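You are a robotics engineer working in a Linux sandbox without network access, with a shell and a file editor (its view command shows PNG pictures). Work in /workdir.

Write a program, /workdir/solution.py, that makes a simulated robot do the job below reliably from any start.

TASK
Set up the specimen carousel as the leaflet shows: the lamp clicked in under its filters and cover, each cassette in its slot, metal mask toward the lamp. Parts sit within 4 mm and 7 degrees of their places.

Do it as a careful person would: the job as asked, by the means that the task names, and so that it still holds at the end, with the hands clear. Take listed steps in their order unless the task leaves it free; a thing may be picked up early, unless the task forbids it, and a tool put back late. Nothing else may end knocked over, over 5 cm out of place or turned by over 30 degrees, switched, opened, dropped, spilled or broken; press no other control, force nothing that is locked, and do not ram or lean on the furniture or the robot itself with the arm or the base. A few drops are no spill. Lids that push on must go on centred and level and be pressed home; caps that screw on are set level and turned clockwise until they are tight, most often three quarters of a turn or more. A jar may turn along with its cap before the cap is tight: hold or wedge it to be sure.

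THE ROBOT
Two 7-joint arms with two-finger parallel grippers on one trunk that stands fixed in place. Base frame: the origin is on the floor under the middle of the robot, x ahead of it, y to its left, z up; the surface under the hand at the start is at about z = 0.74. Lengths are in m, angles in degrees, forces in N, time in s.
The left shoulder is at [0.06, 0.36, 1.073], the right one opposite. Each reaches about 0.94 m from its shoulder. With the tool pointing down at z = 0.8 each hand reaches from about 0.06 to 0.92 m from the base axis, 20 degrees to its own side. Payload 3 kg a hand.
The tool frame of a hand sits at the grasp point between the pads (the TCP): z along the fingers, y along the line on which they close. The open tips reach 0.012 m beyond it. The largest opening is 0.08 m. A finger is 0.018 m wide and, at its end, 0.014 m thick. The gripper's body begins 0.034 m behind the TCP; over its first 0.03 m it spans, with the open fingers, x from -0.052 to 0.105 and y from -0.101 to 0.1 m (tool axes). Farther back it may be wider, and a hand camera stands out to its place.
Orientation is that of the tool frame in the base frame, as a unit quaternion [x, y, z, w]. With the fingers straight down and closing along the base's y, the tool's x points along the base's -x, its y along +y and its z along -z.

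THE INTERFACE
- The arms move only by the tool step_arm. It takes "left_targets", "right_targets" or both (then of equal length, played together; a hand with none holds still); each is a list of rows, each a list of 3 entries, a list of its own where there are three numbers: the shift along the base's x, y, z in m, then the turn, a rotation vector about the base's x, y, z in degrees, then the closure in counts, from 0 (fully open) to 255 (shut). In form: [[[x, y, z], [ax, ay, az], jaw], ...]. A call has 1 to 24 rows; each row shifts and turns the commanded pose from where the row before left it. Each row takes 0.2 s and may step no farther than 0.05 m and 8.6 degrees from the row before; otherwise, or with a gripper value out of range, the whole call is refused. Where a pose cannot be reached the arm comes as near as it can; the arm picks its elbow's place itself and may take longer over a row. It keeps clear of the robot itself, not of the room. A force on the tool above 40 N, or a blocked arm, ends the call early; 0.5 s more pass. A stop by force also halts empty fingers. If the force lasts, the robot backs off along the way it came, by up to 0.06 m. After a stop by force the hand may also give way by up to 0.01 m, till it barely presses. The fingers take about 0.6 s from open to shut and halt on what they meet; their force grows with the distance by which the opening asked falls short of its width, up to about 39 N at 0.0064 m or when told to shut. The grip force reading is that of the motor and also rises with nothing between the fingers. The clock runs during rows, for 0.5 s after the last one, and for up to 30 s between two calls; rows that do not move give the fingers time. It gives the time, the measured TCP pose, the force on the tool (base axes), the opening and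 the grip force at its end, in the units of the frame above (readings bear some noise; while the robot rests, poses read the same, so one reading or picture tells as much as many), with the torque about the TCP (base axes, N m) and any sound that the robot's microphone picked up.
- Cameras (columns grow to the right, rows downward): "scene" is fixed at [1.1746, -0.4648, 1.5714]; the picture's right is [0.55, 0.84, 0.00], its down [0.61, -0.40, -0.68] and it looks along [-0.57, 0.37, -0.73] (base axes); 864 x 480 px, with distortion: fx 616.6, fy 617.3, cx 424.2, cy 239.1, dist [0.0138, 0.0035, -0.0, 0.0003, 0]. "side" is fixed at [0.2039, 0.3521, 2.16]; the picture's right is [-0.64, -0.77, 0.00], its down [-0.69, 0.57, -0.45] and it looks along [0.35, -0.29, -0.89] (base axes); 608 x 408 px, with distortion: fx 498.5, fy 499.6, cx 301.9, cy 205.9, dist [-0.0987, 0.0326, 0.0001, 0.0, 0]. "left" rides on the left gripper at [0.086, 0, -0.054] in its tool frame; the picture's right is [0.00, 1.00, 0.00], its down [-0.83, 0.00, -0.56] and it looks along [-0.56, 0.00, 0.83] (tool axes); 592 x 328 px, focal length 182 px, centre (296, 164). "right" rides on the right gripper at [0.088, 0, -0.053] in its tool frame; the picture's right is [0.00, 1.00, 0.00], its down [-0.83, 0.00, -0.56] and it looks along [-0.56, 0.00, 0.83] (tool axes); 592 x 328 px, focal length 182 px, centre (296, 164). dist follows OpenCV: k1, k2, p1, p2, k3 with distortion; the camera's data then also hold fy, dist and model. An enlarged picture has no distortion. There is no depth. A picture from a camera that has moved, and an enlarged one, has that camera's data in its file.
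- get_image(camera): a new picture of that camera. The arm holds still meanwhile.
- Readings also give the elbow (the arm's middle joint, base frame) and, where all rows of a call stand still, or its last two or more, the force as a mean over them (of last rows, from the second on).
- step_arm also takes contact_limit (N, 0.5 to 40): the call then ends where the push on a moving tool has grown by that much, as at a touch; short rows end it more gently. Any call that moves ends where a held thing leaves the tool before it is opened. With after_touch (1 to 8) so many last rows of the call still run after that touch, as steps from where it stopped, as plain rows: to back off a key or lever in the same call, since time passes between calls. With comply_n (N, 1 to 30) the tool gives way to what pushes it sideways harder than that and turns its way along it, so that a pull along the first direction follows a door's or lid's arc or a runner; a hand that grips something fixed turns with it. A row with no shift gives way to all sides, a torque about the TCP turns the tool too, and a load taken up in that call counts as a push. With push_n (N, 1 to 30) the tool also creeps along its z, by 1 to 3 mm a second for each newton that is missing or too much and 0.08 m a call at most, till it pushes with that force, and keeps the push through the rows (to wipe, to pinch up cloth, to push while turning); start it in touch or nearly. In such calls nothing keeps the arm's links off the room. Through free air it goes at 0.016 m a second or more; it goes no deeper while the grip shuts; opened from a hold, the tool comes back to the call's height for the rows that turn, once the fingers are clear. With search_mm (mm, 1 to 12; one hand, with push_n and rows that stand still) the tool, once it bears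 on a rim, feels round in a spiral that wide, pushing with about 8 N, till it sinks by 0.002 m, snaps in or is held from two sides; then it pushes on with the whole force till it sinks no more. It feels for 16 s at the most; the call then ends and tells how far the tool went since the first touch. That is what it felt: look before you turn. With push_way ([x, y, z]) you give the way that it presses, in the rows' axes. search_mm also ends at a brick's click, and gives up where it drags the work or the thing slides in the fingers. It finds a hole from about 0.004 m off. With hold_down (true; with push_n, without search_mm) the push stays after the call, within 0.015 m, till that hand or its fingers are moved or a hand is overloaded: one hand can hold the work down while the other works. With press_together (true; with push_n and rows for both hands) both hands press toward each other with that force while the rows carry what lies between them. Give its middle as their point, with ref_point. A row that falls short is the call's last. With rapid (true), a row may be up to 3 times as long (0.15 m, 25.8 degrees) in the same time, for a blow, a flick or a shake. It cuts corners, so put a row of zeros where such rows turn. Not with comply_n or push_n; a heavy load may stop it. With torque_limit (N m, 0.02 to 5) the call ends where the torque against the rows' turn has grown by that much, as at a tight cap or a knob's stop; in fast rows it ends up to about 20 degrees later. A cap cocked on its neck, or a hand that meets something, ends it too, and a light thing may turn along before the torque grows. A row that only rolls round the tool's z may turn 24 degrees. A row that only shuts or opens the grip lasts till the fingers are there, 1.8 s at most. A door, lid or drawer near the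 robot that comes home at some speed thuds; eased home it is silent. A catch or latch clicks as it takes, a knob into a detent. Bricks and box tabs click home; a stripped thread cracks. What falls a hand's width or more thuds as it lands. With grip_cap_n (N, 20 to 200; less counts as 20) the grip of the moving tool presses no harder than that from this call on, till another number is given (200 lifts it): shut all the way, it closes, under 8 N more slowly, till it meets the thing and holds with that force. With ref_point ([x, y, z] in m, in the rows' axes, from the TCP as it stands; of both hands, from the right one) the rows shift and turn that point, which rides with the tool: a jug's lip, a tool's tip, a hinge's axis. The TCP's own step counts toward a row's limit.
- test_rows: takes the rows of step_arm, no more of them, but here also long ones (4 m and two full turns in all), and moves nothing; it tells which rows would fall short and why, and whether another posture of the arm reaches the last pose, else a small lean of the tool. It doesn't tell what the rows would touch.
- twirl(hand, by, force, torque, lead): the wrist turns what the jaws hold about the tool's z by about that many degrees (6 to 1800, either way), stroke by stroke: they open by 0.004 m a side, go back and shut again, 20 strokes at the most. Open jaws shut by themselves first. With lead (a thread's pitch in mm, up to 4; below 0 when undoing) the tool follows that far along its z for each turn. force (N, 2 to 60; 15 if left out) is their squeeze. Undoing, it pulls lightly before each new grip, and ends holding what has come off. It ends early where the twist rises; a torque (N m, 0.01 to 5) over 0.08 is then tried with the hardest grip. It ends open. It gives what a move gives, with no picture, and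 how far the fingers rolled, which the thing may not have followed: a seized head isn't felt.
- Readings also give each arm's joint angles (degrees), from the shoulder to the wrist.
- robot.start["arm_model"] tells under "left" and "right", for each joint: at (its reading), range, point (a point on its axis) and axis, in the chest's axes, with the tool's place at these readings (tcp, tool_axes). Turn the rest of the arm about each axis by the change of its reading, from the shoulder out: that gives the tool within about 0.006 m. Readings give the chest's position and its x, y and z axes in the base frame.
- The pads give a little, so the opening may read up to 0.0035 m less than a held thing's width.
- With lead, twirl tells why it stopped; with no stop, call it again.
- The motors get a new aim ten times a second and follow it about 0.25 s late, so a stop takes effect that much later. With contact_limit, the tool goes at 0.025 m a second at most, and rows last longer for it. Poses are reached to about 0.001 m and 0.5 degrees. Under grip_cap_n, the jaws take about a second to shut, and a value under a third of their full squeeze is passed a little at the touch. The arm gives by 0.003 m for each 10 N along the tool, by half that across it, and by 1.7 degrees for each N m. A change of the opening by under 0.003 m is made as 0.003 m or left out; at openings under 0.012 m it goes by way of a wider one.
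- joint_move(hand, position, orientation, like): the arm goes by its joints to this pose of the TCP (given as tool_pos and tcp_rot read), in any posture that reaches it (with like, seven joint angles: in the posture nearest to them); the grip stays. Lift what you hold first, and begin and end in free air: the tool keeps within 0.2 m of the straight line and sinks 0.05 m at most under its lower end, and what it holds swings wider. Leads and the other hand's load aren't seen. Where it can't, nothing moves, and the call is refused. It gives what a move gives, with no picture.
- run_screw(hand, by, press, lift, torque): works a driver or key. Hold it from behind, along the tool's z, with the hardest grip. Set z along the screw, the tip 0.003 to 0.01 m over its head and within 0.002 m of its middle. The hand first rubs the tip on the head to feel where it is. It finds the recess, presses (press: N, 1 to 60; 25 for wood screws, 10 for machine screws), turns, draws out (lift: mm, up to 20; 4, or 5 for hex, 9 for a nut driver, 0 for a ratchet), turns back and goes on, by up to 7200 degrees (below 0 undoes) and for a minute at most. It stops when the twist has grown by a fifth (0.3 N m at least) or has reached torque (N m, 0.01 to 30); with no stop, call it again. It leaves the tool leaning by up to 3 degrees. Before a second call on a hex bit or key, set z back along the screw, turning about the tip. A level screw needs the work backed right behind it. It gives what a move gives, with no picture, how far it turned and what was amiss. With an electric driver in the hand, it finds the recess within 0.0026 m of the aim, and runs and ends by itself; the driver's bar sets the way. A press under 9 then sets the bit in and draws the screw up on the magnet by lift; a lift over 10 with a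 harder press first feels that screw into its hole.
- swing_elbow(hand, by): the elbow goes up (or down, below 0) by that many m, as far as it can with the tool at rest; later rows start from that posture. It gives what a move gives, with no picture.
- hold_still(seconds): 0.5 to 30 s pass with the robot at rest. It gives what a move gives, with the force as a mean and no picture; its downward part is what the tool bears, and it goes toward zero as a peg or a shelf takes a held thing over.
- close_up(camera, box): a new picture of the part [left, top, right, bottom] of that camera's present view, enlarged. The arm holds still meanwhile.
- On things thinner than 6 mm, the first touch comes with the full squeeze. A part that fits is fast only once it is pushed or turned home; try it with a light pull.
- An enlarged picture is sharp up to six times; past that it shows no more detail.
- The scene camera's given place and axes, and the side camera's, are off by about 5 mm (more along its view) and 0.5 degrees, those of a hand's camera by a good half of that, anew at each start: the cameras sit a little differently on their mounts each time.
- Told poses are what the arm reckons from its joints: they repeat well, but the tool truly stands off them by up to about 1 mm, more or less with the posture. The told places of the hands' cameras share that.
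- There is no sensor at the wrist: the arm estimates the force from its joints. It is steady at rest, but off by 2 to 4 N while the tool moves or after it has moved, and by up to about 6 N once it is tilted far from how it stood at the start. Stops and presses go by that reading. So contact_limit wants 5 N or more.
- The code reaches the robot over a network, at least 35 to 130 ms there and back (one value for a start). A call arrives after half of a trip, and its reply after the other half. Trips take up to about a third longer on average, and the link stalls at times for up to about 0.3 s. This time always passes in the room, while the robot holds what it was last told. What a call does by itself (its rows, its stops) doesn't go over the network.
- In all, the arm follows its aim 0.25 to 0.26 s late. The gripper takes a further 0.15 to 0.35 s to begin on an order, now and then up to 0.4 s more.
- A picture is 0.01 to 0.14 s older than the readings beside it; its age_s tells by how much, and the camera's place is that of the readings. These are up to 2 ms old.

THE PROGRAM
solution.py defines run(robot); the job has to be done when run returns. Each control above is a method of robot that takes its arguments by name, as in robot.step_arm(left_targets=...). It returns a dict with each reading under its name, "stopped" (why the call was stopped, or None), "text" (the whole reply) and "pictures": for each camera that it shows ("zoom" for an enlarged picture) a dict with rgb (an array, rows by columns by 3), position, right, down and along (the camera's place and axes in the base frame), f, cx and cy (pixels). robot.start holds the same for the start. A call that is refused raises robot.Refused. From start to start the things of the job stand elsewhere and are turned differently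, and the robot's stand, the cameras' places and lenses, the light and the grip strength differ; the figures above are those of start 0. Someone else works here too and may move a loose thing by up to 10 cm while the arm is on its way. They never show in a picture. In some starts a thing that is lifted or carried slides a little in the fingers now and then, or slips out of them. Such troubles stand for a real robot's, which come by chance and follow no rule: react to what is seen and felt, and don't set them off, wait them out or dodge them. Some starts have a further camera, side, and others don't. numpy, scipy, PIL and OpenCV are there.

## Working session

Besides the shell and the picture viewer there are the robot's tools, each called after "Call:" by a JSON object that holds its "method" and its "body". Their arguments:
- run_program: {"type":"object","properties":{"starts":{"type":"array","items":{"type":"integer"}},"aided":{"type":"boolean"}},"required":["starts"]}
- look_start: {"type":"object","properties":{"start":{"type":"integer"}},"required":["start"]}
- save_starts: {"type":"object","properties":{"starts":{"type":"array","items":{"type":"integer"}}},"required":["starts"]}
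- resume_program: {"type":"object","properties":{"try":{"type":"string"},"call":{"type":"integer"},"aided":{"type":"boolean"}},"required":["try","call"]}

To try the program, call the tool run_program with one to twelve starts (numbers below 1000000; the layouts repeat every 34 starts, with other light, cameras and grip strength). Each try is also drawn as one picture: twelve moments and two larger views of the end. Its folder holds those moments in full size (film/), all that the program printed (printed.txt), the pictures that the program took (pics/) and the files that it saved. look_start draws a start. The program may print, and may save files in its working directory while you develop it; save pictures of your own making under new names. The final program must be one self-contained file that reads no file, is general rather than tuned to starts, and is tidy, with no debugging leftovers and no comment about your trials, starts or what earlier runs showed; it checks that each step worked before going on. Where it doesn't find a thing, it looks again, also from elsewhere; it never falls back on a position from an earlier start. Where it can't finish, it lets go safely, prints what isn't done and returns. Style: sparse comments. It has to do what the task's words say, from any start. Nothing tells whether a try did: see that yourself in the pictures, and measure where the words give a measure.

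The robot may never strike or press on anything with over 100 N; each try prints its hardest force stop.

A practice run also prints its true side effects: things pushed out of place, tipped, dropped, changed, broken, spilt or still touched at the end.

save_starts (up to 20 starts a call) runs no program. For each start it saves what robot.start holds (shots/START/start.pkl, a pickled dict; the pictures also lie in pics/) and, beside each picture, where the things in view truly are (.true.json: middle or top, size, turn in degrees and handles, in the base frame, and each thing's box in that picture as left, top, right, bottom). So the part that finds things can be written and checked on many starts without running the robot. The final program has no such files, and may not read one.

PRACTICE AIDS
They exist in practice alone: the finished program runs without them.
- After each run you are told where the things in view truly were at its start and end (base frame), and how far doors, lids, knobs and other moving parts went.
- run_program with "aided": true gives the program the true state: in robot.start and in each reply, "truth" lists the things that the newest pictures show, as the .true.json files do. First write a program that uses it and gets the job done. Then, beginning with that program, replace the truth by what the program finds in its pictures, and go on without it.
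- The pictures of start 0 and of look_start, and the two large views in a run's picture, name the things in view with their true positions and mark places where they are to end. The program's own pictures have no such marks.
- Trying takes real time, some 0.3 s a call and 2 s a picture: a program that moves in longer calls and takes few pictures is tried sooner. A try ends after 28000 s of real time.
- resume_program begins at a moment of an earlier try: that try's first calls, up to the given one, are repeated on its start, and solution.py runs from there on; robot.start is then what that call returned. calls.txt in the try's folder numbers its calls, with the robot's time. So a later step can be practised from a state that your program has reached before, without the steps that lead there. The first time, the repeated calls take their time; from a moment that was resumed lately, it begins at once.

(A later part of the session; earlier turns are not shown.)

```bash
cd /workdir; cat src/c_shapes.py src/d_camera.py
```

```text
# ---------------------------------------------------------------- colours and shapes

# hue (degrees), saturation and value of each paint, as corners of a trapezoid
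ANY = (-2, -1, 400, 401)
PAINTS = {
    "red": ((340, 349, 368, 375), (0.35, 0.55, 2, 3), (0.15, 0.25, 2, 3)),
    "orange": ((8, 14, 32, 38), (0.35, 0.55, 2, 3), (0.3, 0.45, 2, 3)),
    "yellow": ((36, 42, 58, 70), (0.3, 0.5, 2, 3), (0.25, 0.4, 2, 3)),
    "green": ((85, 100, 145, 160), (0.15, 0.35, 2, 3), (0.1, 0.18, 2, 3)),
    "teal": ((160, 172, 192, 202), (0.2, 0.4, 2, 3), (0.12, 0.22, 2, 3)),
    "blue": ((208, 217, 238, 248), (0.3, 0.48, 2, 3), (0.08, 0.16, 2, 3)),
    "purple": ((248, 260, 290, 305), (0.2, 0.4, 2, 3), (0.1, 0.18, 2, 3)),
    "pink": ((305, 318, 345, 353), (0.12, 0.24, 0.6, 0.72), (0.3, 0.45, 2, 3)),
    "black": (ANY, (-2, -1, 0.3, 0.5), (-2, -1, 0.3, 0.45)),
    "ink": (ANY, (-2, -1, 0.15, 0.3), (-2, -1, 0.45, 0.62)),
    "metal": (ANY, (-2, -1, 0.16, 0.4), (0.25, 0.45, 2, 3)),
    "white": (ANY, (-2, -1, 0.2, 0.45), (0.3, 0.5, 2, 3)),
    "amber": ((335, 378, 408, 425), (0.08, 0.3, 2, 3), (0.1, 0.2, 2, 3)),
    "sky": ((180, 192, 222, 240), (0.1, 0.25, 2, 3), (0.15, 0.3, 2, 3)),
}
PAINT = {name: k for k, name in enumerate(PAINTS)}


def paint_table():
    """How well each colour, at 6 bits a channel, matches each paint."""
    rgb = (np.indices((64, 64, 64)).reshape(3, 1, -1).T + 0.5) / 64
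    hue, saturation, value = cv2.cvtColor(rgb.astype(np.float32), cv2.COLOR_RGB2HSV)[:, 0].T

    def band(x, corners):
        return np.interp(x, corners, [0, 1, 1, 0])

    return np.array([np.maximum(band(hue, h), band(hue + 360, h)) * band(saturation, s) * band(value, v)
                     for h, s, v in PAINTS.values()], np.float32)


MATCH = paint_table()
ALIKE = MATCH @ MATCH.T > 0.1 * np.minimum.outer(MATCH.sum(1), MATCH.sum(1))


class Solid:
    """An upright prism of one paint: its boxes, and points along its edges with the two faces that meet there."""

    def __init__(self, paint, corners, z, boxes, spacing=3):
        self.paint, self.boxes = PAINT[paint], boxes
        corners = np.c_[corners, np.zeros(len(corners))]
        ends = np.roll(corners, -1, 0)
        normals = np.cross(unit(ends - corners), Z)
        rows = []

        def edge(a, b, first, second):
            count = max(1, int(size(b - a) / spacing))
            rows.extend([(a + (b - a) * (k + 0.5) / count) * MM, unit(b - a), first, second] for k in range(count))

        for k, (a, b) in enumerate(zip(corners, ends)):
            edge(a + z[1] * Z, b + z[1] * Z, Z, normals[k])
            edge(a + z[0] * Z, b + z[0] * Z, -Z, normals[k])
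            if z[1] - z[0] > 2:
                edge(a + z[0] * Z, a + z[1] * Z, normals[k - 1], normals[k])
        self.edges = np.array(rows)
        self.crease = np.zeros(len(rows), bool)

    def moved(self, T):
        self.boxes = T @ self.boxes
        self.edges = self.edges @ T[:3, :3].T
        self.edges[:, 0] += T[:3, 3]
        return self


def block(paint, x, y, z, **options):
    (x0, x1), (y0, y1) = [(-r, r) if np.isscalar(r) else r for r in (x, y)]
    return Solid(paint, [(x0, y0), (x1, y0), (x1, y1), (x0, y1)], z, box(x, y, z), **options)


def cylinder(paint, radius, z, **options):
    facets = int(np.clip(2 * radius, 24, 64))
    corners = radius * heading(np.arange(facets) * 360 / facets)[:, :2]
    return Solid(paint, corners, z, drum(radius * 0.93, z), **options)


def rim(paint, radius, z, up=1, outward=1):
    """The outer (or inner) edge of a round face that looks up (or down)."""
    face = cylinder(paint, radius, (z, z))
    face.edges = face.edges[face.edges[:, 2, 2] == up] * [[1], [1], [1], [outward]]
    face.crease, face.boxes = np.ones(len(face.edges), bool), join()
    return face


def spots(paint, normal, x, y, z, weight=1):
    """Points (mm) where a paint shows, on a face with that normal (zero: from all sides)."""
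    points = np.array(list(itertools.product(*map(np.atleast_1d, (x, y, z)))), float) * MM
    return paint, points, np.broadcast_to(normal, points.shape), weight


def ring_spots(paint, radius, z, count=6, outward=0, up=0, arc=(0, 360), weight=1):
    ways = heading(np.arange(*arc, 360 / count))
    points = np.concatenate([radius * ways + height * Z for height in np.atleast_1d(z)]) * MM
    return paint, points, np.tile(outward * ways + up * Z, (np.size(z), 1)), weight


def placed(T, group):
    paint, points, normals, weight = group
    return paint, apply(T, points), normals @ T[:3, :3].T, weight


FROM_ABOVE = pose(axes=aligned(-Z, X))
GRIP = [("tool", float, (4, 4)), ("width", float), ("cost", float), ("seats", bool)]
ROUND = dict.fromkeys(range(0, 180, 30), 0)
TOP_LEANS = {0: 0, -10: 0.15, 10: 0.15, -20: 0.5, 20: 0.5, -30: 1.5, 30: 1.5}
SIDE_LEANS = {side * (90 + lean): (lean / 28) ** 2 for side in (-1, 1) for lean in (-45, -30, -15, 0, 15, 30)}


def grips(width, heights, depths, leans, turns, seats=False):
    """Ways to hold a part across its axis, the tips going some mm past it. Each choice is given with its cost."""
    choices = np.array(list(itertools.product(*[c.items() for c in (heights, depths, leans, turns, {0: 0, 180: 0})])))
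    height, depth, lean, about, flip = choices[..., 0].T
    found = np.zeros(len(choices), GRIP)
    found["tool"] = (turn(Z, about) @ pose(height[:, None] * MM * Z) @ turn(Y, lean) @ FROM_ABOVE @ turn(Z, flip)
                     @ pose((depth[:, None] * MM - TIP) * Z))
    found["width"], found["cost"], found["seats"] = width * MM, choices[..., 1].sum(1), seats
    return found


class Shape:
    """Solids for the fine fit, and groups of spots for the search; the first group's paint gives it away.

    A way to rest is its share, the tilt of the z axis and its spread (degrees), and the middle's heights (mm).
    """

    def __init__(self, solids, groups, rests, height, holds=(), is_round=False):
        self.boxes = join(*[s.boxes for s in solids])
        self.edges = np.concatenate([s.edges for s in solids])
        self.crease = np.concatenate([s.crease for s in solids])
        self.paints = np.concatenate([np.full(len(s.edges), s.paint) for s in solids])
        self.painted = [(s.paint, s.boxes) for s in solids]
        self.groups, self.rests, self.height = groups, rests, height * MM
        self.telling = [row for group in groups for row in group if row[0] == groups[0][0][0]]
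        self.middle = Z * self.height / 2
        self.flips = pose(self.middle) @ turn(np.r_[[Z], np.eye(3)], np.array([0, 180, 180, 180])) @ pose(-self.middle)
        self.corners = apply(self.boxes, CUBE).reshape(-1, 3)
        self.radius = size(self.corners - self.middle).max()
        self.grips = np.concatenate([np.zeros(0, GRIP)] + [
            found[clearance(found["tool"][:, None] @ hand_boxes(found["width"][0] + 3 * MM), self.boxes) > 0]
            for found in holds])
        self.is_round, self.upright, self.reversible = is_round, len(rests) == 1, False
        self.turns = turn(Z, np.arange(0, 360, 30 if is_round else 360))
        self.laid = pose()[None] if is_round else pose(4.5 * MM * Z) @ turn(Y, np.array([-90, 90])) @ pose(-self.middle)


def cassette_shape(colour):
    solids = [block("metal", 2.8, 15.5, (0.5, 19.2)), block("metal", 2.8, 18.75, (19.2, 97.7)),
              block(colour, (2.8, 3.3), 16.9, (22, 96.5)), block(colour, (-3.3, -2.8), 16.9, (22, 96.5)),
              block("metal", (2.8, 5.25), 18.75, (48.2, 71.6)), block(colour, 5.45, 12.8, (96.5, 112))]
    back, front = -X, X
    groups = [[spots(colour, back, -3.3, (-13, 13), z), spots(colour, front, 3.3, (-13, 13), z)]
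              for z in ((25, 34, 43), (75, 83, 92))]
    groups += [[spots("metal", back, -2.8, y, (25, 47, 69, 92)), spots("metal", front, 2.8, y, (26, 42, 75, 92))]
               for y in (-18, 18)]
    groups += [[spots(colour, back, -3.3, (-10, 10), (52, 68)), spots("metal", front, 5.3, (-10, 10), (52, 68))],
               [spots(colour, 0 * X, 0, (-9, 9), (100, 109))],
               [spots("metal", back, -2.8, (-11, 11), (3, 18)), spots("metal", front, 2.8, (-11, 11), (3, 18))]]
    if colour != "blue":
        groups += [[spots("no " + colour, side, 3.3 * side[0], y, z) for side in (back, front)
                    for y, z in (((-17, 17), 104), (0, (12, 118)))]]
    depths, rolls = {-0.5: 2.5, 1.5: 1, 3.5: 0.3, 7: 0}, {0: 0, -12: 0.6, 12: 0.6}
    holds = [grips(25.6, {106.5: 0}, {5.5: 0}, TOP_LEANS, {0: 0}, seats=True),
             grips(37.5, {z: ((z - 50) / 35) ** 2 for z in range(23, 96, 9)}, depths, SIDE_LEANS, rolls),
             grips(31, {2: 2.5, 8: 1.5}, depths, SIDE_LEANS, rolls),
             grips(25.6, {109: 1.5}, {-2: 2, 1: 0.5, 4: 0}, SIDE_LEANS, rolls)]
    rests = [(0.68, 90, 9, (6, 28)), (0.14, 0, 3, (58, 63)), (0.18, 60, 35, (15, 70))]
    return Shape(solids, groups, rests, 112, holds)


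def filter_shape(colour, radius, height):
    solids = [cylinder(colour, radius - 0.9, (7.3, height - 8)),
              cylinder("metal", radius, (0, 7.3)), cylinder("metal", radius, (height - 8, height))]
    solids += [rim("white", r, z, up, outward) for r, outward in ((radius, 1), (radius - 2.1, -1))
               for z, up in ((0, -1), (height, 1))]
    groups = [[ring_spots(colour, radius * 0.6, np.linspace(22, height - 22, 3), 4)],
              [ring_spots("no white", radius - 6, z, 6, up=up) for z, up in ((0, -1), (height, 1))],
              [ring_spots("no " + colour, radius + 4, (7, height), 6)] * (colour == "amber")
              + [ring_spots("metal", radius - 1.2, (7, height - 7), 8, outward=1)]]
    groups += [[ring_spots("white", radius - 1.2, z, 12, up=up, arc=(a, a + 120)) for z, up in ((0, -1), (height, 1))]
               + [ring_spots("metal", radius, (3.5, height - 3.5), 6, outward=1, arc=(a, a + 120), weight=0.2)]
               for a in (0, 120, 240)]
    holds = [grips(2 * radius - 1, {height - 7: 0}, {7: 0}, {0: 0, -15: 0.8, 15: 0.8}, ROUND, seats=True),
             grips(2 * radius - 1.5, {height / 2: 0}, {8: 0}, SIDE_LEANS, ROUND)]
    rests = [(0.7, 0, 1, height / 2 + np.array([0, 6])), (0.1, 180, 1, (height / 2,) * 2),
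             (0.2, 90, 6, (radius, radius + 10))]
    shape = Shape(solids, groups, rests, height, holds, is_round=True)
    shape.reversible = True
    return shape


def lamp_shape():
    solids = [cylinder("white", 8.8, (0, 19.6)), cylinder("white", 7.75, (86, 92)), cylinder("white", 7.95, (71, 80)),
              rim("white", 7.5, 92)]
    groups = [[ring_spots("white", 4, 90, 6)], [ring_spots("white", 6, 19, 6)],
              [ring_spots("no white", 12, 92, 8)], [ring_spots("no white", 14, 17, 8)],
              [ring_spots("no white", 7.5, 83, 8, outward=1), ring_spots("no white", 9, (40, 60), 4, weight=0.3)]]
    holds = [grips(15.5, {85: 0}, {7: 0}, {0: 0, -15: 0.8, 15: 0.8}, ROUND, seats=True),
             grips(17.6, {10: 0}, {6: 0}, SIDE_LEANS, ROUND)]
    shape = Shape(solids, groups, [(0.7, 0, 1, (50, 52)), (0.3, 90, 6, (9, 20))], 92, holds, is_round=True)
    shape.boxes = join(shape.boxes, drum(5, (20, 71), 2))
    return shape


def cover_shape():
    solids = [cylinder("metal", 21.2, (0, 9)), cylinder("metal", 26.6, (9, 12)), cylinder("black", 10.8, (12, 28))]
    groups = [[ring_spots("black", 8, (20, 27), 6)]]
    groups += [[ring_spots("metal", r, 12, 9, up=1, arc=(a, a + 120)) for r in (17, 24)] for a in (0, 120, 240)]
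    holds = [grips(21.6, {22: 0}, {5.5: 0}, {0: 0, -12: 0.8, 12: 0.8}, ROUND, seats=True),
             grips(53.2, {9: 0}, {5: 0}, dict.fromkeys(range(90, 271, 30), 0), ROUND)]
    return Shape(solids, groups, [(0.8, 0, 3, (14, 20)), (0.2, 120, 40, (14, 28))], 28, holds, is_round=True)


SLOT_RADIUS = 76
SLOTS = [turn(Z, 20 + 40 * k) @ pose((SLOT_RADIUS * MM, 0, 0)) for k in range(9)]


def carousel_shape():
    solids = [block("black", 6.6, 19.05, (34, 50)).moved(T) for T in SLOTS]
    solids += [cylinder("metal", 93.4, (27, 34), spacing=8), cylinder("white", 12.5, (42, 57.8)),
               cylinder("metal", 20.3, (34, 42.5))]
    groups = [[spots("red", 0 * X, (87, 93), (-3, 3), 38)],
              [placed(T, spots("black", 0 * X, 0, (-14, 0, 14), 46)) for T in SLOTS],
              [ring_spots("metal", 50, 34, 9), ring_spots("metal", 79, 36, 9), ring_spots("metal", 11, 58, 4)]]
    shape = Shape(solids, groups, [(1, 0, 0, (29, 29))], 58)
    shape.boxes = join(shape.boxes, drum(75, (0, 28)))
    return shape


RACK_SLOTS = [pose((x * MM, y * MM, 0)) for x in (-75, 0, 75) for y in (-85, 0, 85)]


def rack_shape():
    solids = [block("blue", 120, 130, (0, 8), spacing=6)]
    solids += [block("blue", 19, 6.5, (19, 20)).moved(T) for T in RACK_SLOTS]
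    sides = [[(x, y) for y in range(-110, 111, 44)] for x in (-114, 114)]
    sides += [[(x, y) for x in range(-100, 101, 40)] for y in (-124, 124)]
    groups = [[spots("blue", 0 * X, x, y, 5) for side in sides for x, y in side]]
    groups += [[spots("metal", 0 * X, x * 1.11, y * 1.1, 3) for x, y in side] for side in sides]
    shape = Shape(solids, groups, [(1, 0, 0, (10, 10))], 20)
    rims = [turn(Z, a) @ box(x, (y - 3, y), (0, 9)) for a, x, y in ((0, 120, 130), (90, 130, 120), (180, 120, 130),
                                                                    (270, 130, 120))]
    shape.boxes = join(box(120, 130, (0, 5)), *rims, *[T @ box(19, 6.6, (5, 20)) for T in RACK_SLOTS])
    return shape


def leaflet_shape():
    board = pose((0, -96.5 * MM, 0)) @ turn(X, 60)
    plan, view = board @ pose((0.1, 0.047, 0)), board @ pose((-0.103, 0.045, 0))
    solids = [block("metal", 210, (0, 301), (-2, 0), spacing=12).moved(board),
              cylinder("ink", 33.5, (0, 0.2)).moved(plan)]
    groups = [[placed(plan, ring_spots("ink", 20, 0, 8, up=1))], [placed(view, ring_spots("ink", 22, 0, 8, up=1))],
              [placed(plan, ring_spots("no ink", 42, 0, 10, up=1))], [placed(view, ring_spots("no ink", 50, 0, 8, up=1))],
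              [placed(board, spots("no ink", Z, (-185, -30, 25, 185), (20, 70), 0))],
              [placed(plan, ring_spots("metal", 8, 0, 4, up=1))]]
    shape = Shape(solids, groups, [(1, 0, 0, (132, 132))], 264)
    shape.painted = [(paint, solids[0].boxes) for paint in PAINT.values()]
    shape.boxes = join(board @ box(210, (0, 301), (-45, -1)), box(210, (-50, 98), (0, 60)),
                       box(210, (5, 70), (0, 170)))
    return shape


class Part:
    """A thing, and for a part its seat on the carousel, how deep that is (mm) and the push (N) that it takes."""

    def __init__(self, name, shape, seat=None, mouth=0, push=7):
        self.name, self.shape = name, shape
        self.seat, self.mouth, self.push = seat, mouth * MM, push
        self.pose, self.sure, self.seated = None, False, False
        self.last_seen, self.misses = None, []

    def place(self, at):
        """Takes a new pose; what a part's symmetry leaves open is kept as it was."""
        up = Z if self.pose is None or abs(at[2, 2]) > 0.9 else self.pose[:3, 2]
        if self.shape.reversible and at[:3, 2] @ up < 0:
            at = at @ self.shape.flips[1]
        if self.shape.is_round and self.pose is not None:
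            at = pose(at[:3, 3], aligned(at[:3, 2], self.pose[:3, 0] + 1e-6))
        self.pose, self.sure = at, True
        self.last_seen = self.middle

    def lose(self):
        self.last_seen, self.pose, self.sure = self.middle, None, False

    @property
    def middle(self):
        return apply(self.pose, self.shape.middle)

    @property
    def boxes(self):
        return join() if self.pose is None else self.pose @ self.shape.boxes
# ---------------------------------------------------------------- pictures

def picture_pose(picture):
    return pose(picture["position"], aligned(picture["along"], picture["right"]))


def colour_codes(rgb):
    level = np.minimum(rgb, 255).astype(np.int32) >> 2
    return level[..., 0] << 12 | level[..., 1] << 6 | level[..., 2]


class View:
    """A pinhole picture of things about `distance` away, with the boxes of the robot that stood in it."""

    def __init__(self, rgb, told, f, centre, camera, blockers, distance):
        self.rgb, self.told, self.f, self.centre = rgb, told, f, np.asarray(centre)
        self.camera, self.blockers = camera, blockers
        self.shrink = min(1, distance / f / (1.1 * MM))
        self.maps, self.codes = {}, None

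    @property
    def pose(self):
        return self.told @ self.camera.offset

    @property
    def eye(self):
        return self.pose[:3, 3]

    def project(self, points):
        local = (points - self.eye) @ self.pose[:3, :3]
        return self.centre + self.f * local[..., :2] / np.maximum(local[..., 2:], 1e-3)

    def holds(self, pixels, border=2):
        return ((pixels > border) & (pixels < np.array(self.rgb.shape[1::-1]) - 1 - border)).all(-1)

    def rays(self, pixels):
        return np.c_[(pixels - self.centre) / self.f, np.ones(len(pixels))] @ self.pose[:3, :3].T

    def colours(self, pixels):
        u, v = np.float32(pixels[..., 0]), np.float32(pixels[..., 1])
        return cv2.remap(self.rgb, u, v, cv2.INTER_LINEAR, borderMode=cv2.BORDER_REPLICATE) * self.camera.gain

    def paint_map(self, paint):
        """Where a paint shows, softened and at about a millimetre a pixel."""
        if self.codes is None:
            small = cv2.resize(self.rgb, None, fx=self.shrink, fy=self.shrink, interpolation=cv2.INTER_AREA)
            self.codes = colour_codes(small * np.float32(self.camera.gain))
        if paint.startswith("no "):
            return 255 - self.paint_map(paint[3:])
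        if paint not in self.maps:
            match = MATCH[PAINT[paint]][self.codes]
            if paint == "white":
                light = np.uint8((self.codes >> 12) * 4)
                proud = cv2.morphologyEx(light, cv2.MORPH_TOPHAT, np.ones((27, 27)))
                usual = np.median(np.r_[light[match > 0.8], 150])
                match = match * np.clip((proud - 14.0) / 22, 0, 1) * np.clip(2.5 * light / usual - 2, 0.55, 1)
            if paint in ("metal", "white"):
                match = cv2.dilate(match, np.ones((3, 3)))
            self.maps[paint] = np.uint8(255 * cv2.GaussianBlur(match, (0, 0), 1.2))
        return self.maps[paint]

    def cover(self, boxes):
        """Which pixels of the paint maps these boxes take up."""
        mask = np.zeros(self.paint_map("metal").shape, np.uint8)
        for corners in apply(boxes, CUBE):
            if ((corners - self.eye) @ self.pose[:3, 2]).min() > 0.01:
                pixels = np.clip((self.project(corners) + 0.5) * self.shrink - 0.5, -2e4, 2e4)
                cv2.fillConvexPoly(mask, cv2.convexHull(np.int32(np.round(pixels))), 1)
        return mask > 0


class Camera:
    """A hand camera. Its told pose is put right by offset, and its colours by gain."""

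    def __init__(self, robot, name, arm):
        self.robot, self.name, self.arm = robot, name, arm
        first = robot.start["pictures"][name]
        self.mount = inverse(arm.tool) @ picture_pose(first)
        self.f, self.centre = first["f"], np.array([first["cx"], first["cy"]])
        self.extent = np.array(first["rgb"].shape[1::-1])
        self.offset, self.gain = np.eye(4), np.ones(3)

    def enlarge(self, corner, width):
        extent = np.round(self.extent * np.clip(width / self.extent[0], 1 / 6, 1))
        corner = np.clip(np.round(corner), 0, self.extent - extent)
        frame = [int(v) for v in (*corner, *(corner + extent))]
        return self.robot.close_up(camera=self.name, box=frame)["pictures"]["zoom"]

    def shoot(self, points, blockers):
        """An enlarged view that holds the points."""
        local = apply(inverse(self.arm.tool @ self.mount), points)
        pixels = np.clip(self.centre + self.f * local[:, :2] / np.maximum(local[:, 2:], 0.02), 0, self.extent)
        share = np.clip((np.ptp(pixels, axis=0) / self.extent).max() * 1.1 + 0.03, 1 / 6, 1)
        tile = self.enlarge((pixels.min(0) + pixels.max(0) - share * self.extent) / 2, share * self.extent[0])
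        return View(tile["rgb"], picture_pose(tile), tile["f"], (tile["cx"] - 0.5, tile["cy"] - 0.5), self, blockers,
                    local[:, 2].mean())

    def panorama(self, blockers, zoom=3):
        """The part of the picture that the hand leaves free, pieced together from enlarged ones."""
        step = self.extent // zoom - 2
        whole = self.robot.get_image(camera=self.name)["pictures"][self.name]["rgb"]
        f, centre = zoom * self.f, zoom * self.centre - 0.5
        tiles = []
        for row, column in itertools.product(range(2), range(3)):
            left, top = corner = step * (column, row)
            tile = self.enlarge(corner - 1, self.extent[0] / zoom)
            scale = f / tile["f"]
            shift = centre - scale * np.array([tile["cx"] - 0.5, tile["cy"] - 0.5]) - corner * zoom
            piece = cv2.warpAffine(tile["rgb"], np.c_[scale * np.eye(2), shift], (step * zoom).tolist(),
                                   flags=cv2.INTER_CUBIC, borderMode=cv2.BORDER_REPLICATE)
            exposure = whole[top:top + step[1], left:left + step[0]].mean((0, 1)) / piece.mean((0, 1))
            tiles.append(np.clip(piece * exposure, 0, 255).astype(np.uint8))
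        rgb = np.vstack([np.hstack(tiles[:3]), np.hstack(tiles[3:])])
        return View(rgb, picture_pose(tile), f, centre, self, blockers, 0.42)

    def balance(self, views):
        """Sets the gain so that the table is grey."""
        if not views:
            return
        grid = np.array(list(itertools.product(np.arange(0.3, 0.9, 0.01), np.arange(-0.5, 0.5, 0.01), [TABLE])))
        self.gain = np.ones(3)
        seen = np.concatenate([v.colours(v.project(grid)[None])[0][v.holds(v.project(grid))] for v in views]) + 1
        tint = seen / seen.mean(1, keepdims=True)
        grey = np.median(tint[(np.ptp(tint, axis=1) < 0.4) & (seen.mean(1) > 70)], 0)
        self.gain = 1 / grey
```

```bash
cd /workdir; cat src/e_vision.py src/f_plan.py
```

```text
# ---------------------------------------------------------------- finding and measuring

COVERED = 150
AREA = np.array([[0.22, -0.72], [1.02, 0.72]])


class Judge:
    """Scores poses of a shape by how its spots land on their paints. A spot that may be covered neither fits nor
    misses, but the telling paint has to show where no known thing explains it."""

    def __init__(self, shape, views, known):
        self.views = views
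        groups = shape.groups + [[("", *row[1:]) for row in shape.telling]]
        rows = [(g, *row) for g, group in enumerate(groups) for row in group]
        names = sorted({row[1] for row in rows})
        self.points, self.normals = (np.float32(np.concatenate([row[k] for row in rows])) for k in (2, 3))
        group, layer, weight = np.concatenate(
            [[(g, names.index(paint), w)] * len(points) for g, paint, points, _, w in rows]).T
        self.layer = layer.astype(np.int32)
        self.weights = np.float32((group[:, None] == np.arange(len(groups))) * weight[:, None])
        self.powers = np.r_[np.full(len(shape.groups), 1 / len(shape.groups)), 0.3]
        self.maps = []
        for view in views:
            covered = view.cover(join(view.blockers, *[part.boxes for part in known]))
            floor = np.uint8(COVERED * np.maximum(covered, view.paint_map("teal") / 255 * ("teal" not in names)))
            layers = []
            for name in names:
                paint = name or shape.telling[0][0]
                layer = np.maximum(view.paint_map(paint), floor * bool(name))
                if paint in PAINT:
                    taken = view.cover(join(view.blockers, *[part.pose @ boxes for part in known for other, boxes
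                                                             in part.shape.painted if ALIKE[other, PAINT[paint]]]))
                    layer[taken] = np.minimum(layer[taken], COVERED if name else 30)
                layers.append(layer)
            self.maps.append(np.array(layers))

    def __call__(self, poses, only=None):
        hits = np.zeros((len(poses), self.weights.shape[1]), np.float32)
        seen = hits + 0.15 * self.weights.sum(0)
        for view, maps in zip(self.views, self.maps):
            if only not in (None, view):
                continue
            T = np.float32(inverse(view.pose) @ poses)
            x, y, z = (T[:, k, :3] @ self.points.T + T[:, k, 3:] for k in range(3))
            eye = inverse(T)[:, :3, 3].astype(np.float32)
            facing = unit(eye) @ self.normals.T + np.float32(size(self.normals) == 0)
            centre, f = np.float32((view.centre + 0.5) * view.shrink), np.float32(view.f * view.shrink)
            z = f / np.maximum(z, 0.01)
            u, v = (x * z + centre[0]).astype(np.int32), (y * z + centre[1]).astype(np.int32)
            _, height, width = maps.shape
            weight = np.clip(2.5 * facing - 0.25, 0, 1) * ((u > 0) & (u < width) & (v > 0) & (v < height))
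            found = maps.take((self.layer * height + v) * width + u, mode="clip")
            hits += (found * weight) @ self.weights / 255
            seen += weight @ self.weights
        return np.prod((hits / seen + 0.05) ** self.powers, axis=1)


def guesses(shape, view, found, area, count):
    """Poses at rest that put a spot of the shape's telling paint on a pixel of that paint."""
    rows, columns = np.nonzero(found > COVERED)
    rays = view.rays((np.c_[columns, rows] + 0.5) / view.shrink - 0.5)
    ground = view.eye + rays * (TABLE + 0.03 - view.eye[2]) / np.minimum(rays[:, 2:], -1e-3)
    chance = ((ground[:, :2] > area[0]) & (ground[:, :2] < area[1])).all(1) * 1.0
    if not chance.any():
        return join()
    chance /= cv2.blur(found, (31, 31))[rows, columns] + 30.0
    chance *= cv2.blur(view.paint_map("metal"), (31, 31))[rows, columns] + 10.0
    rays = rays[RANDOM.choice(len(rays), count, p=chance / chance.sum())]
    kinds = RANDOM.choice(len(shape.rests), count, p=[rest[0] for rest in shape.rests])
    tilt, spread, low, high = np.array([(t, s, *h) for _, t, s, h in shape.rests], float)[kinds].T
    roll = 180 * RANDOM.integers(2, size=count) + 1.5 * spread * RANDOM.normal(size=count)
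    poses = turn(Z, 360 * RANDOM.random(count)) @ turn(Y, tilt + spread * RANDOM.normal(size=count)) @ turn(Z, roll)
    points = np.concatenate([row[1] for row in shape.telling])
    lever = (poses[:, :3, :3] @ (points[RANDOM.integers(len(points), size=count)] - shape.middle)[..., None])[..., 0]
    height = TABLE + RANDOM.uniform(low, high) * MM + lever[:, 2]
    middle = view.eye + rays * ((height - view.eye[2]) / rays[:, 2])[:, None] - lever
    poses[:, :3, 3] = middle - poses[:, :3, :3] @ shape.middle
    return poses


def distinct(shape, poses, scores, count, gap=0.012, crowd=99):
    """The best poses, leaving out those close to a better one, and with no more than `crowd` in any one place."""
    marks = apply(poses, shape.middle + [(0, 0, shape.height / 2), (0, 0, -shape.height / 2), (0.01, 0, 0)])
    order, kept = np.argsort(-scores)[:6000], []
    company = np.zeros(len(poses))
    while len(order) and len(kept) < count:
        kept.append(order[0])
        away = size(marks[order] - marks[order[0]])
        company[order] += away[:, 2] < 0.05
        order = order[(away[:, :3 - shape.is_round].max(1) > gap) & (company[order] < crowd)]
    return poses[kept], scores[kept]


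def climb(shape, judge, poses, steps, tries=20):
    """Improves each pose by random steps of the given sizes (m)."""
    upright = len(shape.rests) == 1
    freedom = np.array([1, 1, 0, 0, 0, 1] if upright else [1, 1, 0.7, 1.5, 1.5, 1]) / ([1] * 3 + [shape.radius] * 3)
    for step in steps:
        moves = RANDOM.normal(size=(len(poses), tries, 6)) * freedom * step
        moves *= RANDOM.random(moves.shape) < 0.6
        moves[:, 0] = 0
        middles = pose(apply(poses, shape.middle[None]))
        trials = middles @ twist(moves) @ inverse(middles) @ poses[:, None]
        if not upright:
            trials[:, 1:4] = poses[:, None] @ shape.flips[1:]
            lowest = (trials[..., 2, :3] @ shape.corners.T).min(-1) + trials[..., 2, 3]
            trials[..., 2, 3] += np.maximum(0, TABLE - 3 * MM - lowest)
        scores = judge(trials.reshape(-1, 4, 4)).reshape(-1, tries)
        poses = trials[np.arange(len(poses)), scores.argmax(1)]
    return poses, scores.max(1)


def search(shape, judge, area, count, known):
    """The few likeliest poses of a shape among the known boxes."""
    poses = [join()]
    for view, maps in zip(judge.views, judge.maps):
        tried = guesses(shape, view, maps[0], area, count)
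        poses.append(tried[np.argsort(-judge(tried, view))[:count // 15]])
    poses = join(*poses)
    if not shape.upright:
        poses = poses[clearance(pose(apply(poses, shape.middle[None])) @ box(1, 1, 1), known) > -0.012]
    if not len(poses):
        return poses
    poses, _ = distinct(shape, poses, judge(poses), 60, crowd=25)
    poses, _ = distinct(shape, *climb(shape, judge, poses, np.array([8, 6, 5, 4, 4, 3]) * MM), 14, crowd=6)
    poses, scores = distinct(shape, *climb(shape, judge, poses, np.array([4, 3, 3, 2, 2, 1.5, 1, 1]) * MM, 40), 7, crowd=3)
    return poses[scores > 0.75 * scores[0]]


def outline(shape, at, view, known):
    """The points of a shape's edges that the view shows, the outward normals there, and their paints."""
    points, tangent, first, second = np.swapaxes(shape.edges, 0, 1)
    ray = apply(inverse(at), view.eye) - points
    a, b = (first * ray).sum(1), (second * ray).sum(1)
    keep = np.where(shape.crease, a > 0, a * b < 0)
    normal = unit(np.cross(tangent, ray))[keep]
    normal *= np.sign((normal * (first * ~shape.crease[:, None] + second)[keep]).sum(1))[:, None]
    points, normal, crease = apply(at, points[keep]), normal @ at[:3, :3].T, shape.crease[keep]
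    shown = view.holds(view.project(points), 4)
    others = join(known, view.blockers)
    if shown.any():
        way = unit(points[shown].mean(0) - view.eye)
        off_ray = size(np.cross(others[:, :3, 3] - view.eye, way)) - np.linalg.norm(others[:, :3, :3], axis=(1, 2))
        others = others[off_ray < size(np.cross(points[shown] - view.eye, way)).max()]
        shown[shown] = ~(hidden(view.eye, (points + 0.3 * MM * normal)[shown], at @ shape.boxes) & ~crease[shown]
                         | hidden(view.eye, points[shown], others, 1.5 * MM))
    return points[shown], normal[shown], shape.paints[keep][shown]


def edges_near(view, points, normals, paints, reach):
    """How far along each normal the picture has an edge of that paint, how good it is, and a pixel's size."""
    pixels = view.project(points)
    across = (view.project(points + 1e-4 * normals) - pixels) / 1e-4
    grain = np.maximum(1 / size(across), 0.15 * MM)
    half = int(np.ceil(max(reach / np.median(grain), 1.5) * 2))
    steps = np.arange(-half - 4, half + 5) / 2
    colours = view.colours(pixels[:, None] + (across * grain[:, None])[:, None] * steps[:, None])
    match = MATCH[paints[:, None], colour_codes(colours)]
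    slope = size(colours[:, 4:] - colours[:, :-4])
    before, here, after = slope[:, 1:-3], slope[:, 2:-2], slope[:, 3:-1]
    inside = np.maximum(match[:, :-8], match[:, 1:-7])
    light = colours.min(2)
    likely = np.where(paints[:, None] == PAINT["white"], light[:, 2:-6] > light[:, 6:-2], inside * (1 - 0.6 * match[:, 8:]))
    good = ((here >= before) & (here > after)) * here ** 2 / (here ** 2 + 18 ** 2) * likely
    best = np.arange(len(points)), (good * np.exp(-(2 * steps[4:-4] / half) ** 2)).argmax(1)
    peak = 0.5 * (after[best] - before[best]) / np.maximum(2 * here[best] - before[best] - after[best], 1e-6)
    return (steps[4:-4][best[1]] + np.clip(peak, -1, 1) / 2) * grain, good[best], grain


def rates(points, normals, frame):
    """How far the points move along their normals for a small twist in a frame."""
    normals = normals @ frame[:3, :3]
    return np.c_[normals, np.cross(apply(inverse(frame), points), normals)]


def spread(shift, swing):
    return np.r_[np.broadcast_to(shift, 3) * MM, np.radians(np.broadcast_to(swing, 3))]


FREE = spread(8, 10)
NEARBY = spread(1.5, 3)
UPRIGHT = spread((10, 10, 0.1), (0.02, 0.02, 10))
LEVEL = spread((10, 10, 0.8), (0.2, 0.2, 10))
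HELD = spread((2, 0.5, 2), (5, 4, 3))
SLIDES = join([pose((x * MM, 0, z * MM)) @ turn(Y, pitch) for x in range(-15, 16, 3) for z in range(-9, 16, 3)
               for pitch in range(-39, 40, 3)])


class Fit:
    """A pose fitted to the edges in some views. Its prior is the given pose, give or take `leeway` in `frame`."""

    def __init__(self, shape, start, views, known, leeway=FREE, frame=None, reaches=(4, 3, 2, 1.2, 0.8), cameras=()):
        frame = pose(apply(start, shape.middle)) if frame is None else frame
        views = [view for view in views if view.holds(view.project(apply(start, shape.corners))).any()]
        slip = np.full(3 * len(views), (0.6 if len(views) > 1 else 0.01) * MM)
        stiffness = 1 / np.concatenate([leeway, slip] + [spread((3, 3, 6), 0.4)] * len(cameras)) ** 2
        x = np.concatenate([np.zeros(6), 0 * slip] + [untwist(camera.offset) for camera in cameras])
        self.pose = start
        for reach in np.array(reaches) * MM:
            rows, misses, goods, grains = [np.zeros((0, len(x)))], [[]], [[]], [[]]
            for k, view in enumerate(views):
                points, normals, paints = outline(shape, self.pose, view, known)
                if len(points):
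                    miss, good, grain = edges_near(view, points + x[6 + 3 * k:9 + 3 * k], normals, paints, reach)
                    rows.append(np.hstack([rates(points, normals, frame)] + [normals * (v is view) for v in views] + [
                        -rates(points, normals, view.pose) * (view.camera is camera) for camera in cameras]))
                    misses.append(miss), goods.append(good), grains.append(grain)
            J, miss, good, grain = map(np.concatenate, (rows, misses, goods, grains))
            step = np.zeros(len(x))
            for width in (1, 0.5, 0.3, 0.3):
                noise = grain + 0.3 * MM
                weight = good / noise ** 2 / (1 + ((miss - J @ step) / (width * reach + 0.3 * grain)) ** 2)
                information = J.T @ (J * weight[:, None]) + np.diag(stiffness)
                step = np.linalg.solve(information, J.T @ (weight * miss) - stiffness * x)
            x += step
            self.pose = frame @ twist(x[:6]) @ inverse(frame) @ start
            for camera, offset in zip(cameras, x[6 + len(slip):].reshape(-1, 6)):
                camera.offset = twist(offset)
        self.count = len(miss)
        self.quality = (good * np.exp(-((miss - J @ step) / (0.35 * MM + 0.6 * grain)) ** 2)).sum() / (len(miss) + 15)
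        self.slips = dict(zip(views, x[6:6 + len(slip)].reshape(-1, 3)))


class Finder:
    """Looks for a shape in some views, among known things. Each way gives the fit of most merit, or None."""

    def __init__(self, shape, views, known):
        self.shape, self.views = shape, views
        self.judge = Judge(shape, views, known)
        self.boxes = join(*[part.boxes for part in known])

    def best(self, poses, leeway, frame=None, rival=None):
        fits = [Fit(self.shape, start, self.views, self.boxes, leeway, frame) for start in poses]
        for fit in fits:
            sunk = TABLE - apply(fit.pose, self.shape.corners)[:, 2].min()
            crushed = -clearance((fit.pose @ self.shape.boxes)[None], self.boxes)[0]
            possible = self.shape.upright or max(sunk, crushed) < 6 * MM
            fit.score = self.judge(fit.pose[None])[0] * (1 if possible else 0.7)
            fit.merit = fit.score ** 2 * fit.quality
        if rival:
            fits = [rival] + [fit for fit in fits if fit.merit > 1.1 * rival.merit and fit.quality > rival.quality + 0.02]
        return max(fits, key=lambda fit: fit.merit, default=None)

    def along(self, fit, leeway):
        """Tries the shape slid along its axis and turned over, which long edges alone don't tell apart."""
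        if not fit or self.shape.upright:
            return fit
        slid = join(fit.pose @ self.shape.flips[:, None] @ pose(np.arange(-48, 49, 2)[:, None] * MM * Z))
        slid, _ = distinct(self.shape, slid, self.judge(slid), 4, 0.007)
        return self.best(climb(self.shape, self.judge, slid, [1.5 * MM] * 2)[0], leeway, rival=fit)

    def near(self, at):
        fit = self.best([at], NEARBY)
        if fit.quality < 0.4 and fit.count:
            starts, _ = climb(self.shape, self.judge, join(at, at, at), np.array([4, 3, 2, 2, 1]) * MM, 30)
            fit = self.best(starts, FREE, rival=fit)
        return fit

    def anywhere(self, area=AREA, count=8000):
        leeway = UPRIGHT if self.shape.upright else FREE
        return self.along(self.best(search(self.shape, self.judge, area, count, self.boxes), leeway), leeway)

    def in_hand(self, at, tool):
        pads = tool @ pose(5 * MM * Z)
        slid = pads @ SLIDES @ inverse(pads) @ at
        slid, _ = distinct(self.shape, slid, self.judge(slid), 3, 0.005)
        return self.best(slid, HELD, pads, rival=self.best([at], HELD, pads))


def likely(fit):
    return bool(fit) and fit.score > 0.55 and fit.quality > 0.27


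def certain(fit):
    return likely(fit) and (fit.merit > 0.17 or fit.quality > 0.35)


def borne_out(fit):
    """Whether a fit that began where the thing was expected shows it to be there."""
    return fit.quality > 0.28 and fit.score > 0.25


def around(point, reach):
    return point[:2] + [[-reach], [reach]]
# ---------------------------------------------------------------- planning

BACK = 0.08
ROOMS = {6 * MM: 0, 3.5 * MM: 0.6, 1.8 * MM: 1.8}
HANDOVER, DETOUR = 1.5, 7
GRID = np.stack(np.meshgrid(np.arange(0.25, 1, 0.01), np.arange(-0.65, 0.655, 0.01), TABLE, indexing="ij"), -1)[:, :, 0]


def backed(tools, distance=BACK):
    return tools @ pose(-distance * Z)


def raised(poses, height):
    return pose(height * Z) @ poses


def follow(arm, stages, rigid, fixed, needed):
    """The postures through stages of tool poses, and each track's cost: infinite if out of reach or blocked."""
    postures, cost = [None], np.zeros(len(stages[0]))
    for tools in stages:
        q, reached = arm.chain.solve(tools, postures[-1])
        free = clearance(arm.boxes(q, rigid), fixed) > needed
        cost = np.maximum(cost, np.where(reached & free, arm.chain.strain(q), np.inf))
        postures.append(q)
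    return np.stack(postures[1:], 1), cost


def travel(arm, q):
    return 0.25 * np.abs(q - arm.q).max(-1)


def crowding(tools, others, width):
    """The cost of two hands on one part, for each pair of a tool pose and one of the others."""
    hand = hand_boxes(width + 12 * MM)
    room = np.array([np.minimum(clearance(tools[:, None] @ hand, other @ PALM),
                                3 * clearance(tools[:, None] @ hand, other @ fingers(width)))
                     for other in others]).reshape(len(others), len(tools)).T
    return np.where(room > 12 * MM, 2 * (1 - room / 0.03), np.inf)


def approachable(part, fixed, cloth):
    """The grips by which a hand gets at a part where it lies, with their costs and the room beside each finger."""
    found = part.shape.grips
    tilt = angle((part.pose @ found["tool"])[:, :3, 2], -Z)
    found, tilt = found[tilt < 48], tilt[tilt < 48]
    tools = part.pose @ found["tool"]

    def room_for(poses, boxes):
        return clearance(poses[:, None] @ boxes, fixed, 5 * MM) / MM

    hand = hand_boxes(found["width"].max(initial=0) + 8 * MM)
    way = np.minimum.reduce([room_for(tools, PALM)] + [room_for(poses, hand) for poses in (
        backed(tools, 0.03), backed(tools), raised(tools, 0.03), raised(tools, 0.07))])
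    costs = np.full((len(ROOMS), len(found)), np.inf)
    for width, (k, (room, cost)) in itertools.product(np.unique(found["width"]), enumerate(ROOMS.items())):
        some = (found["width"] == width) & (way > 0) & (costs.min(0) > cost + 0.3)
        swept = fingers(width + 2 * room, room)
        tight = room_for(tools[some], swept)
        loose = np.minimum(way[some], room_for(backed(tools[some], 3 * MM), swept))
        costs[k, some] = np.where((tight > -2.5) & (loose > -1.5),
                                  cost + np.maximum(0, 0.5 - tight) + 3 * (1 - loose / 5) ** 2, np.inf)
    found["cost"] += costs.min(0) + (tilt / 40) ** 2
    for missed in part.misses:
        found["cost"] += 3 * np.exp(-size((tools - missed)[:, :3, 3] / 0.012) ** 2)
    if len(cloth):
        for side in (-1, 1):
            tips = tools[:, :3, 3] + side * tools[:, :3, 1] * (found["width"][:, None] / 2 + 0.01)
            found["cost"] += 0.2 * (size(tips[:, None, :2] - cloth[:, :2]) < 0.018).sum(1) * (tips[:, 2] < TABLE + 0.06)
    free = np.isfinite(found["cost"])
    return found[free], np.array(list(ROOMS))[costs.argmin(0)][free]


def covers(other, part):
    """Whether the other thing would be lifted along with the part."""
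    lifted = raised(part.pose, np.array([[4], [8], [14], [22], [35], [50]]) * MM)[:, None] @ part.shape.boxes
    return clearance(lifted, other.boxes).min() < -2.5 * MM and other.middle[2] > part.middle[2] - 8 * MM


def seat_tracks(arm, part, holds, place, fixed):
    """For each way to hold a part: how it is best turned at its place, the postures from there up, and the cost."""
    turns = part.shape.turns
    tools = join(place @ turns @ holds[:, None])
    heights = np.arange(0.045, 0.2, 0.005)
    clear = clearance(raised(place, heights[:, None])[:, None] @ part.shape.boxes, fixed) > 0.022
    width = part.shape.grips["width"][0]
    postures, cost = follow(arm, [tools, raised(tools, heights[clear.argmax()])], hand_boxes(width + 9 * MM), fixed, MM)
    if not part.shape.is_round:
        cost += 3 * (tools[:, :3, 0] @ place[:3, 0] > 0)
    cost = (cost + 0.3 * travel(arm, postures[:, -1])).reshape(len(holds), len(turns))
    best = cost.argmin(1)
    return turns[best], postures[np.arange(len(holds)) * len(turns) + best], cost.min(1)


def meeting(giver, takes, fixed):
    """Where the other hand can take a held part by one of these grips: the grip and both arms' postures; or None."""
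    taker, held = giver.other, inverse(giver.grip)
    costs = takes["cost"] + crowding(held[None], takes["tool"], giver.width)[0]
    x, y, z, swing, tilt = np.array(list(itertools.product(
        (0.36, 0.42, 0.48), (-0.12, 0, 0.12), (0.88, 0.93, 1, 1.07), range(-60, 61, 30), (-25, 0, 25)))).T
    odd = (np.abs(x - 0.42) + np.abs(y)) * 4 + (z - 0.88) * 8 + (swing / 60) ** 2 + (tilt / 35) ** 2
    spots = pose(np.c_[x, y, z]) @ turn(Z, swing - 90 * giver.side) @ turn(Y, tilt)
    load = join(hand_boxes(giver.width), giver.grip @ giver.held.shape.boxes)
    for k in [k for k in np.argsort(costs)[:6] if np.isfinite(costs[k])]:
        take = takes["tool"][k]
        up = 0.01 * held[:3, 0] - held[:3, 2] - take[:3, 2]
        between = pose((held + take)[:3, 3] / 2, aligned(up, held[:3, 2] - take[:3, 2]))
        for some in np.split(np.argsort(odd), [100]):
            at = spots[some] @ inverse(between)
            gives, cost = follow(giver, [at @ held, backed(at @ held)], load, fixed, 0.02)
            gets, more = follow(taker, [at @ take, backed(at @ take)], hand_boxes(FULL_OPENING), fixed, 0.02)
            cost += more + odd[some] + travel(giver, gives[:, 0]) + travel(taker, gets[:, 1])
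            for n in np.argsort(cost)[:8]:
                limbs = [arm.chain.limbs(q[n, :1]) for arm, q in ((giver, gives), (taker, gets))]
                if np.isfinite(cost[n]) and clearance(limbs[0], limbs[1][0])[0] > 0.01:
                    return takes[k], gives[n], gets[n]
    return None


def resting_track(arm, spots, fixed):
    """Where a held part can be put down: the tool's pose there and the postures from there up; or None."""
    shape = arm.held.shape
    tools = join(turn(Z, np.arange(0, 360, 30))[:, None] @ shape.laid @ inverse(arm.grip))
    tools = tools[angle(tools[:, :3, 2], -Z) < 50]
    hand = hand_boxes(arm.width + 9 * MM)
    for some in np.array_split(spots, len(spots) // 6 + 1):
        at = join(pose(some)[:, None] @ tools)
        if not len(at):
            break
        at = raised(at, np.maximum(0, TABLE - apply(at, apply(hand[:6], CUBE).reshape(-1, 3))[..., 2].min(1))[:, None])
        postures, cost = follow(arm, [raised(at, 4 * MM), raised(at, BACK)], hand, fixed, 3 * MM)
        cost += travel(arm, postures[:, -1])
        if np.isfinite(cost.min()):
            return at[cost.argmin()], postures[cost.argmin()]
    return None


def table_map(views):
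    """The points of the grid that lie under the cloth, and those where the table isn't bare."""
    points = GRID.reshape(-1, 3)
    teal, grey, seen = np.zeros((3, len(points)))
    for view in views:
        pixels = view.project(points)
        shown = view.holds(pixels)
        u, v = np.int32(pixels[shown] * view.shrink).T
        shown[shown] = ~view.cover(view.blockers)[v, u]
        codes = colour_codes(view.colours(pixels[None])[0])
        teal += MATCH[PAINT["teal"], codes] * shown
        grey += MATCH[PAINT["metal"], codes] * shown
        seen += shown
    cloth = cv2.morphologyEx(np.uint8(teal > 0.4 * seen).reshape(GRID.shape[:2]), cv2.MORPH_OPEN, np.ones((5, 5)))
    return GRID[cloth > 0], points[grey <= 0.5 * seen]
```

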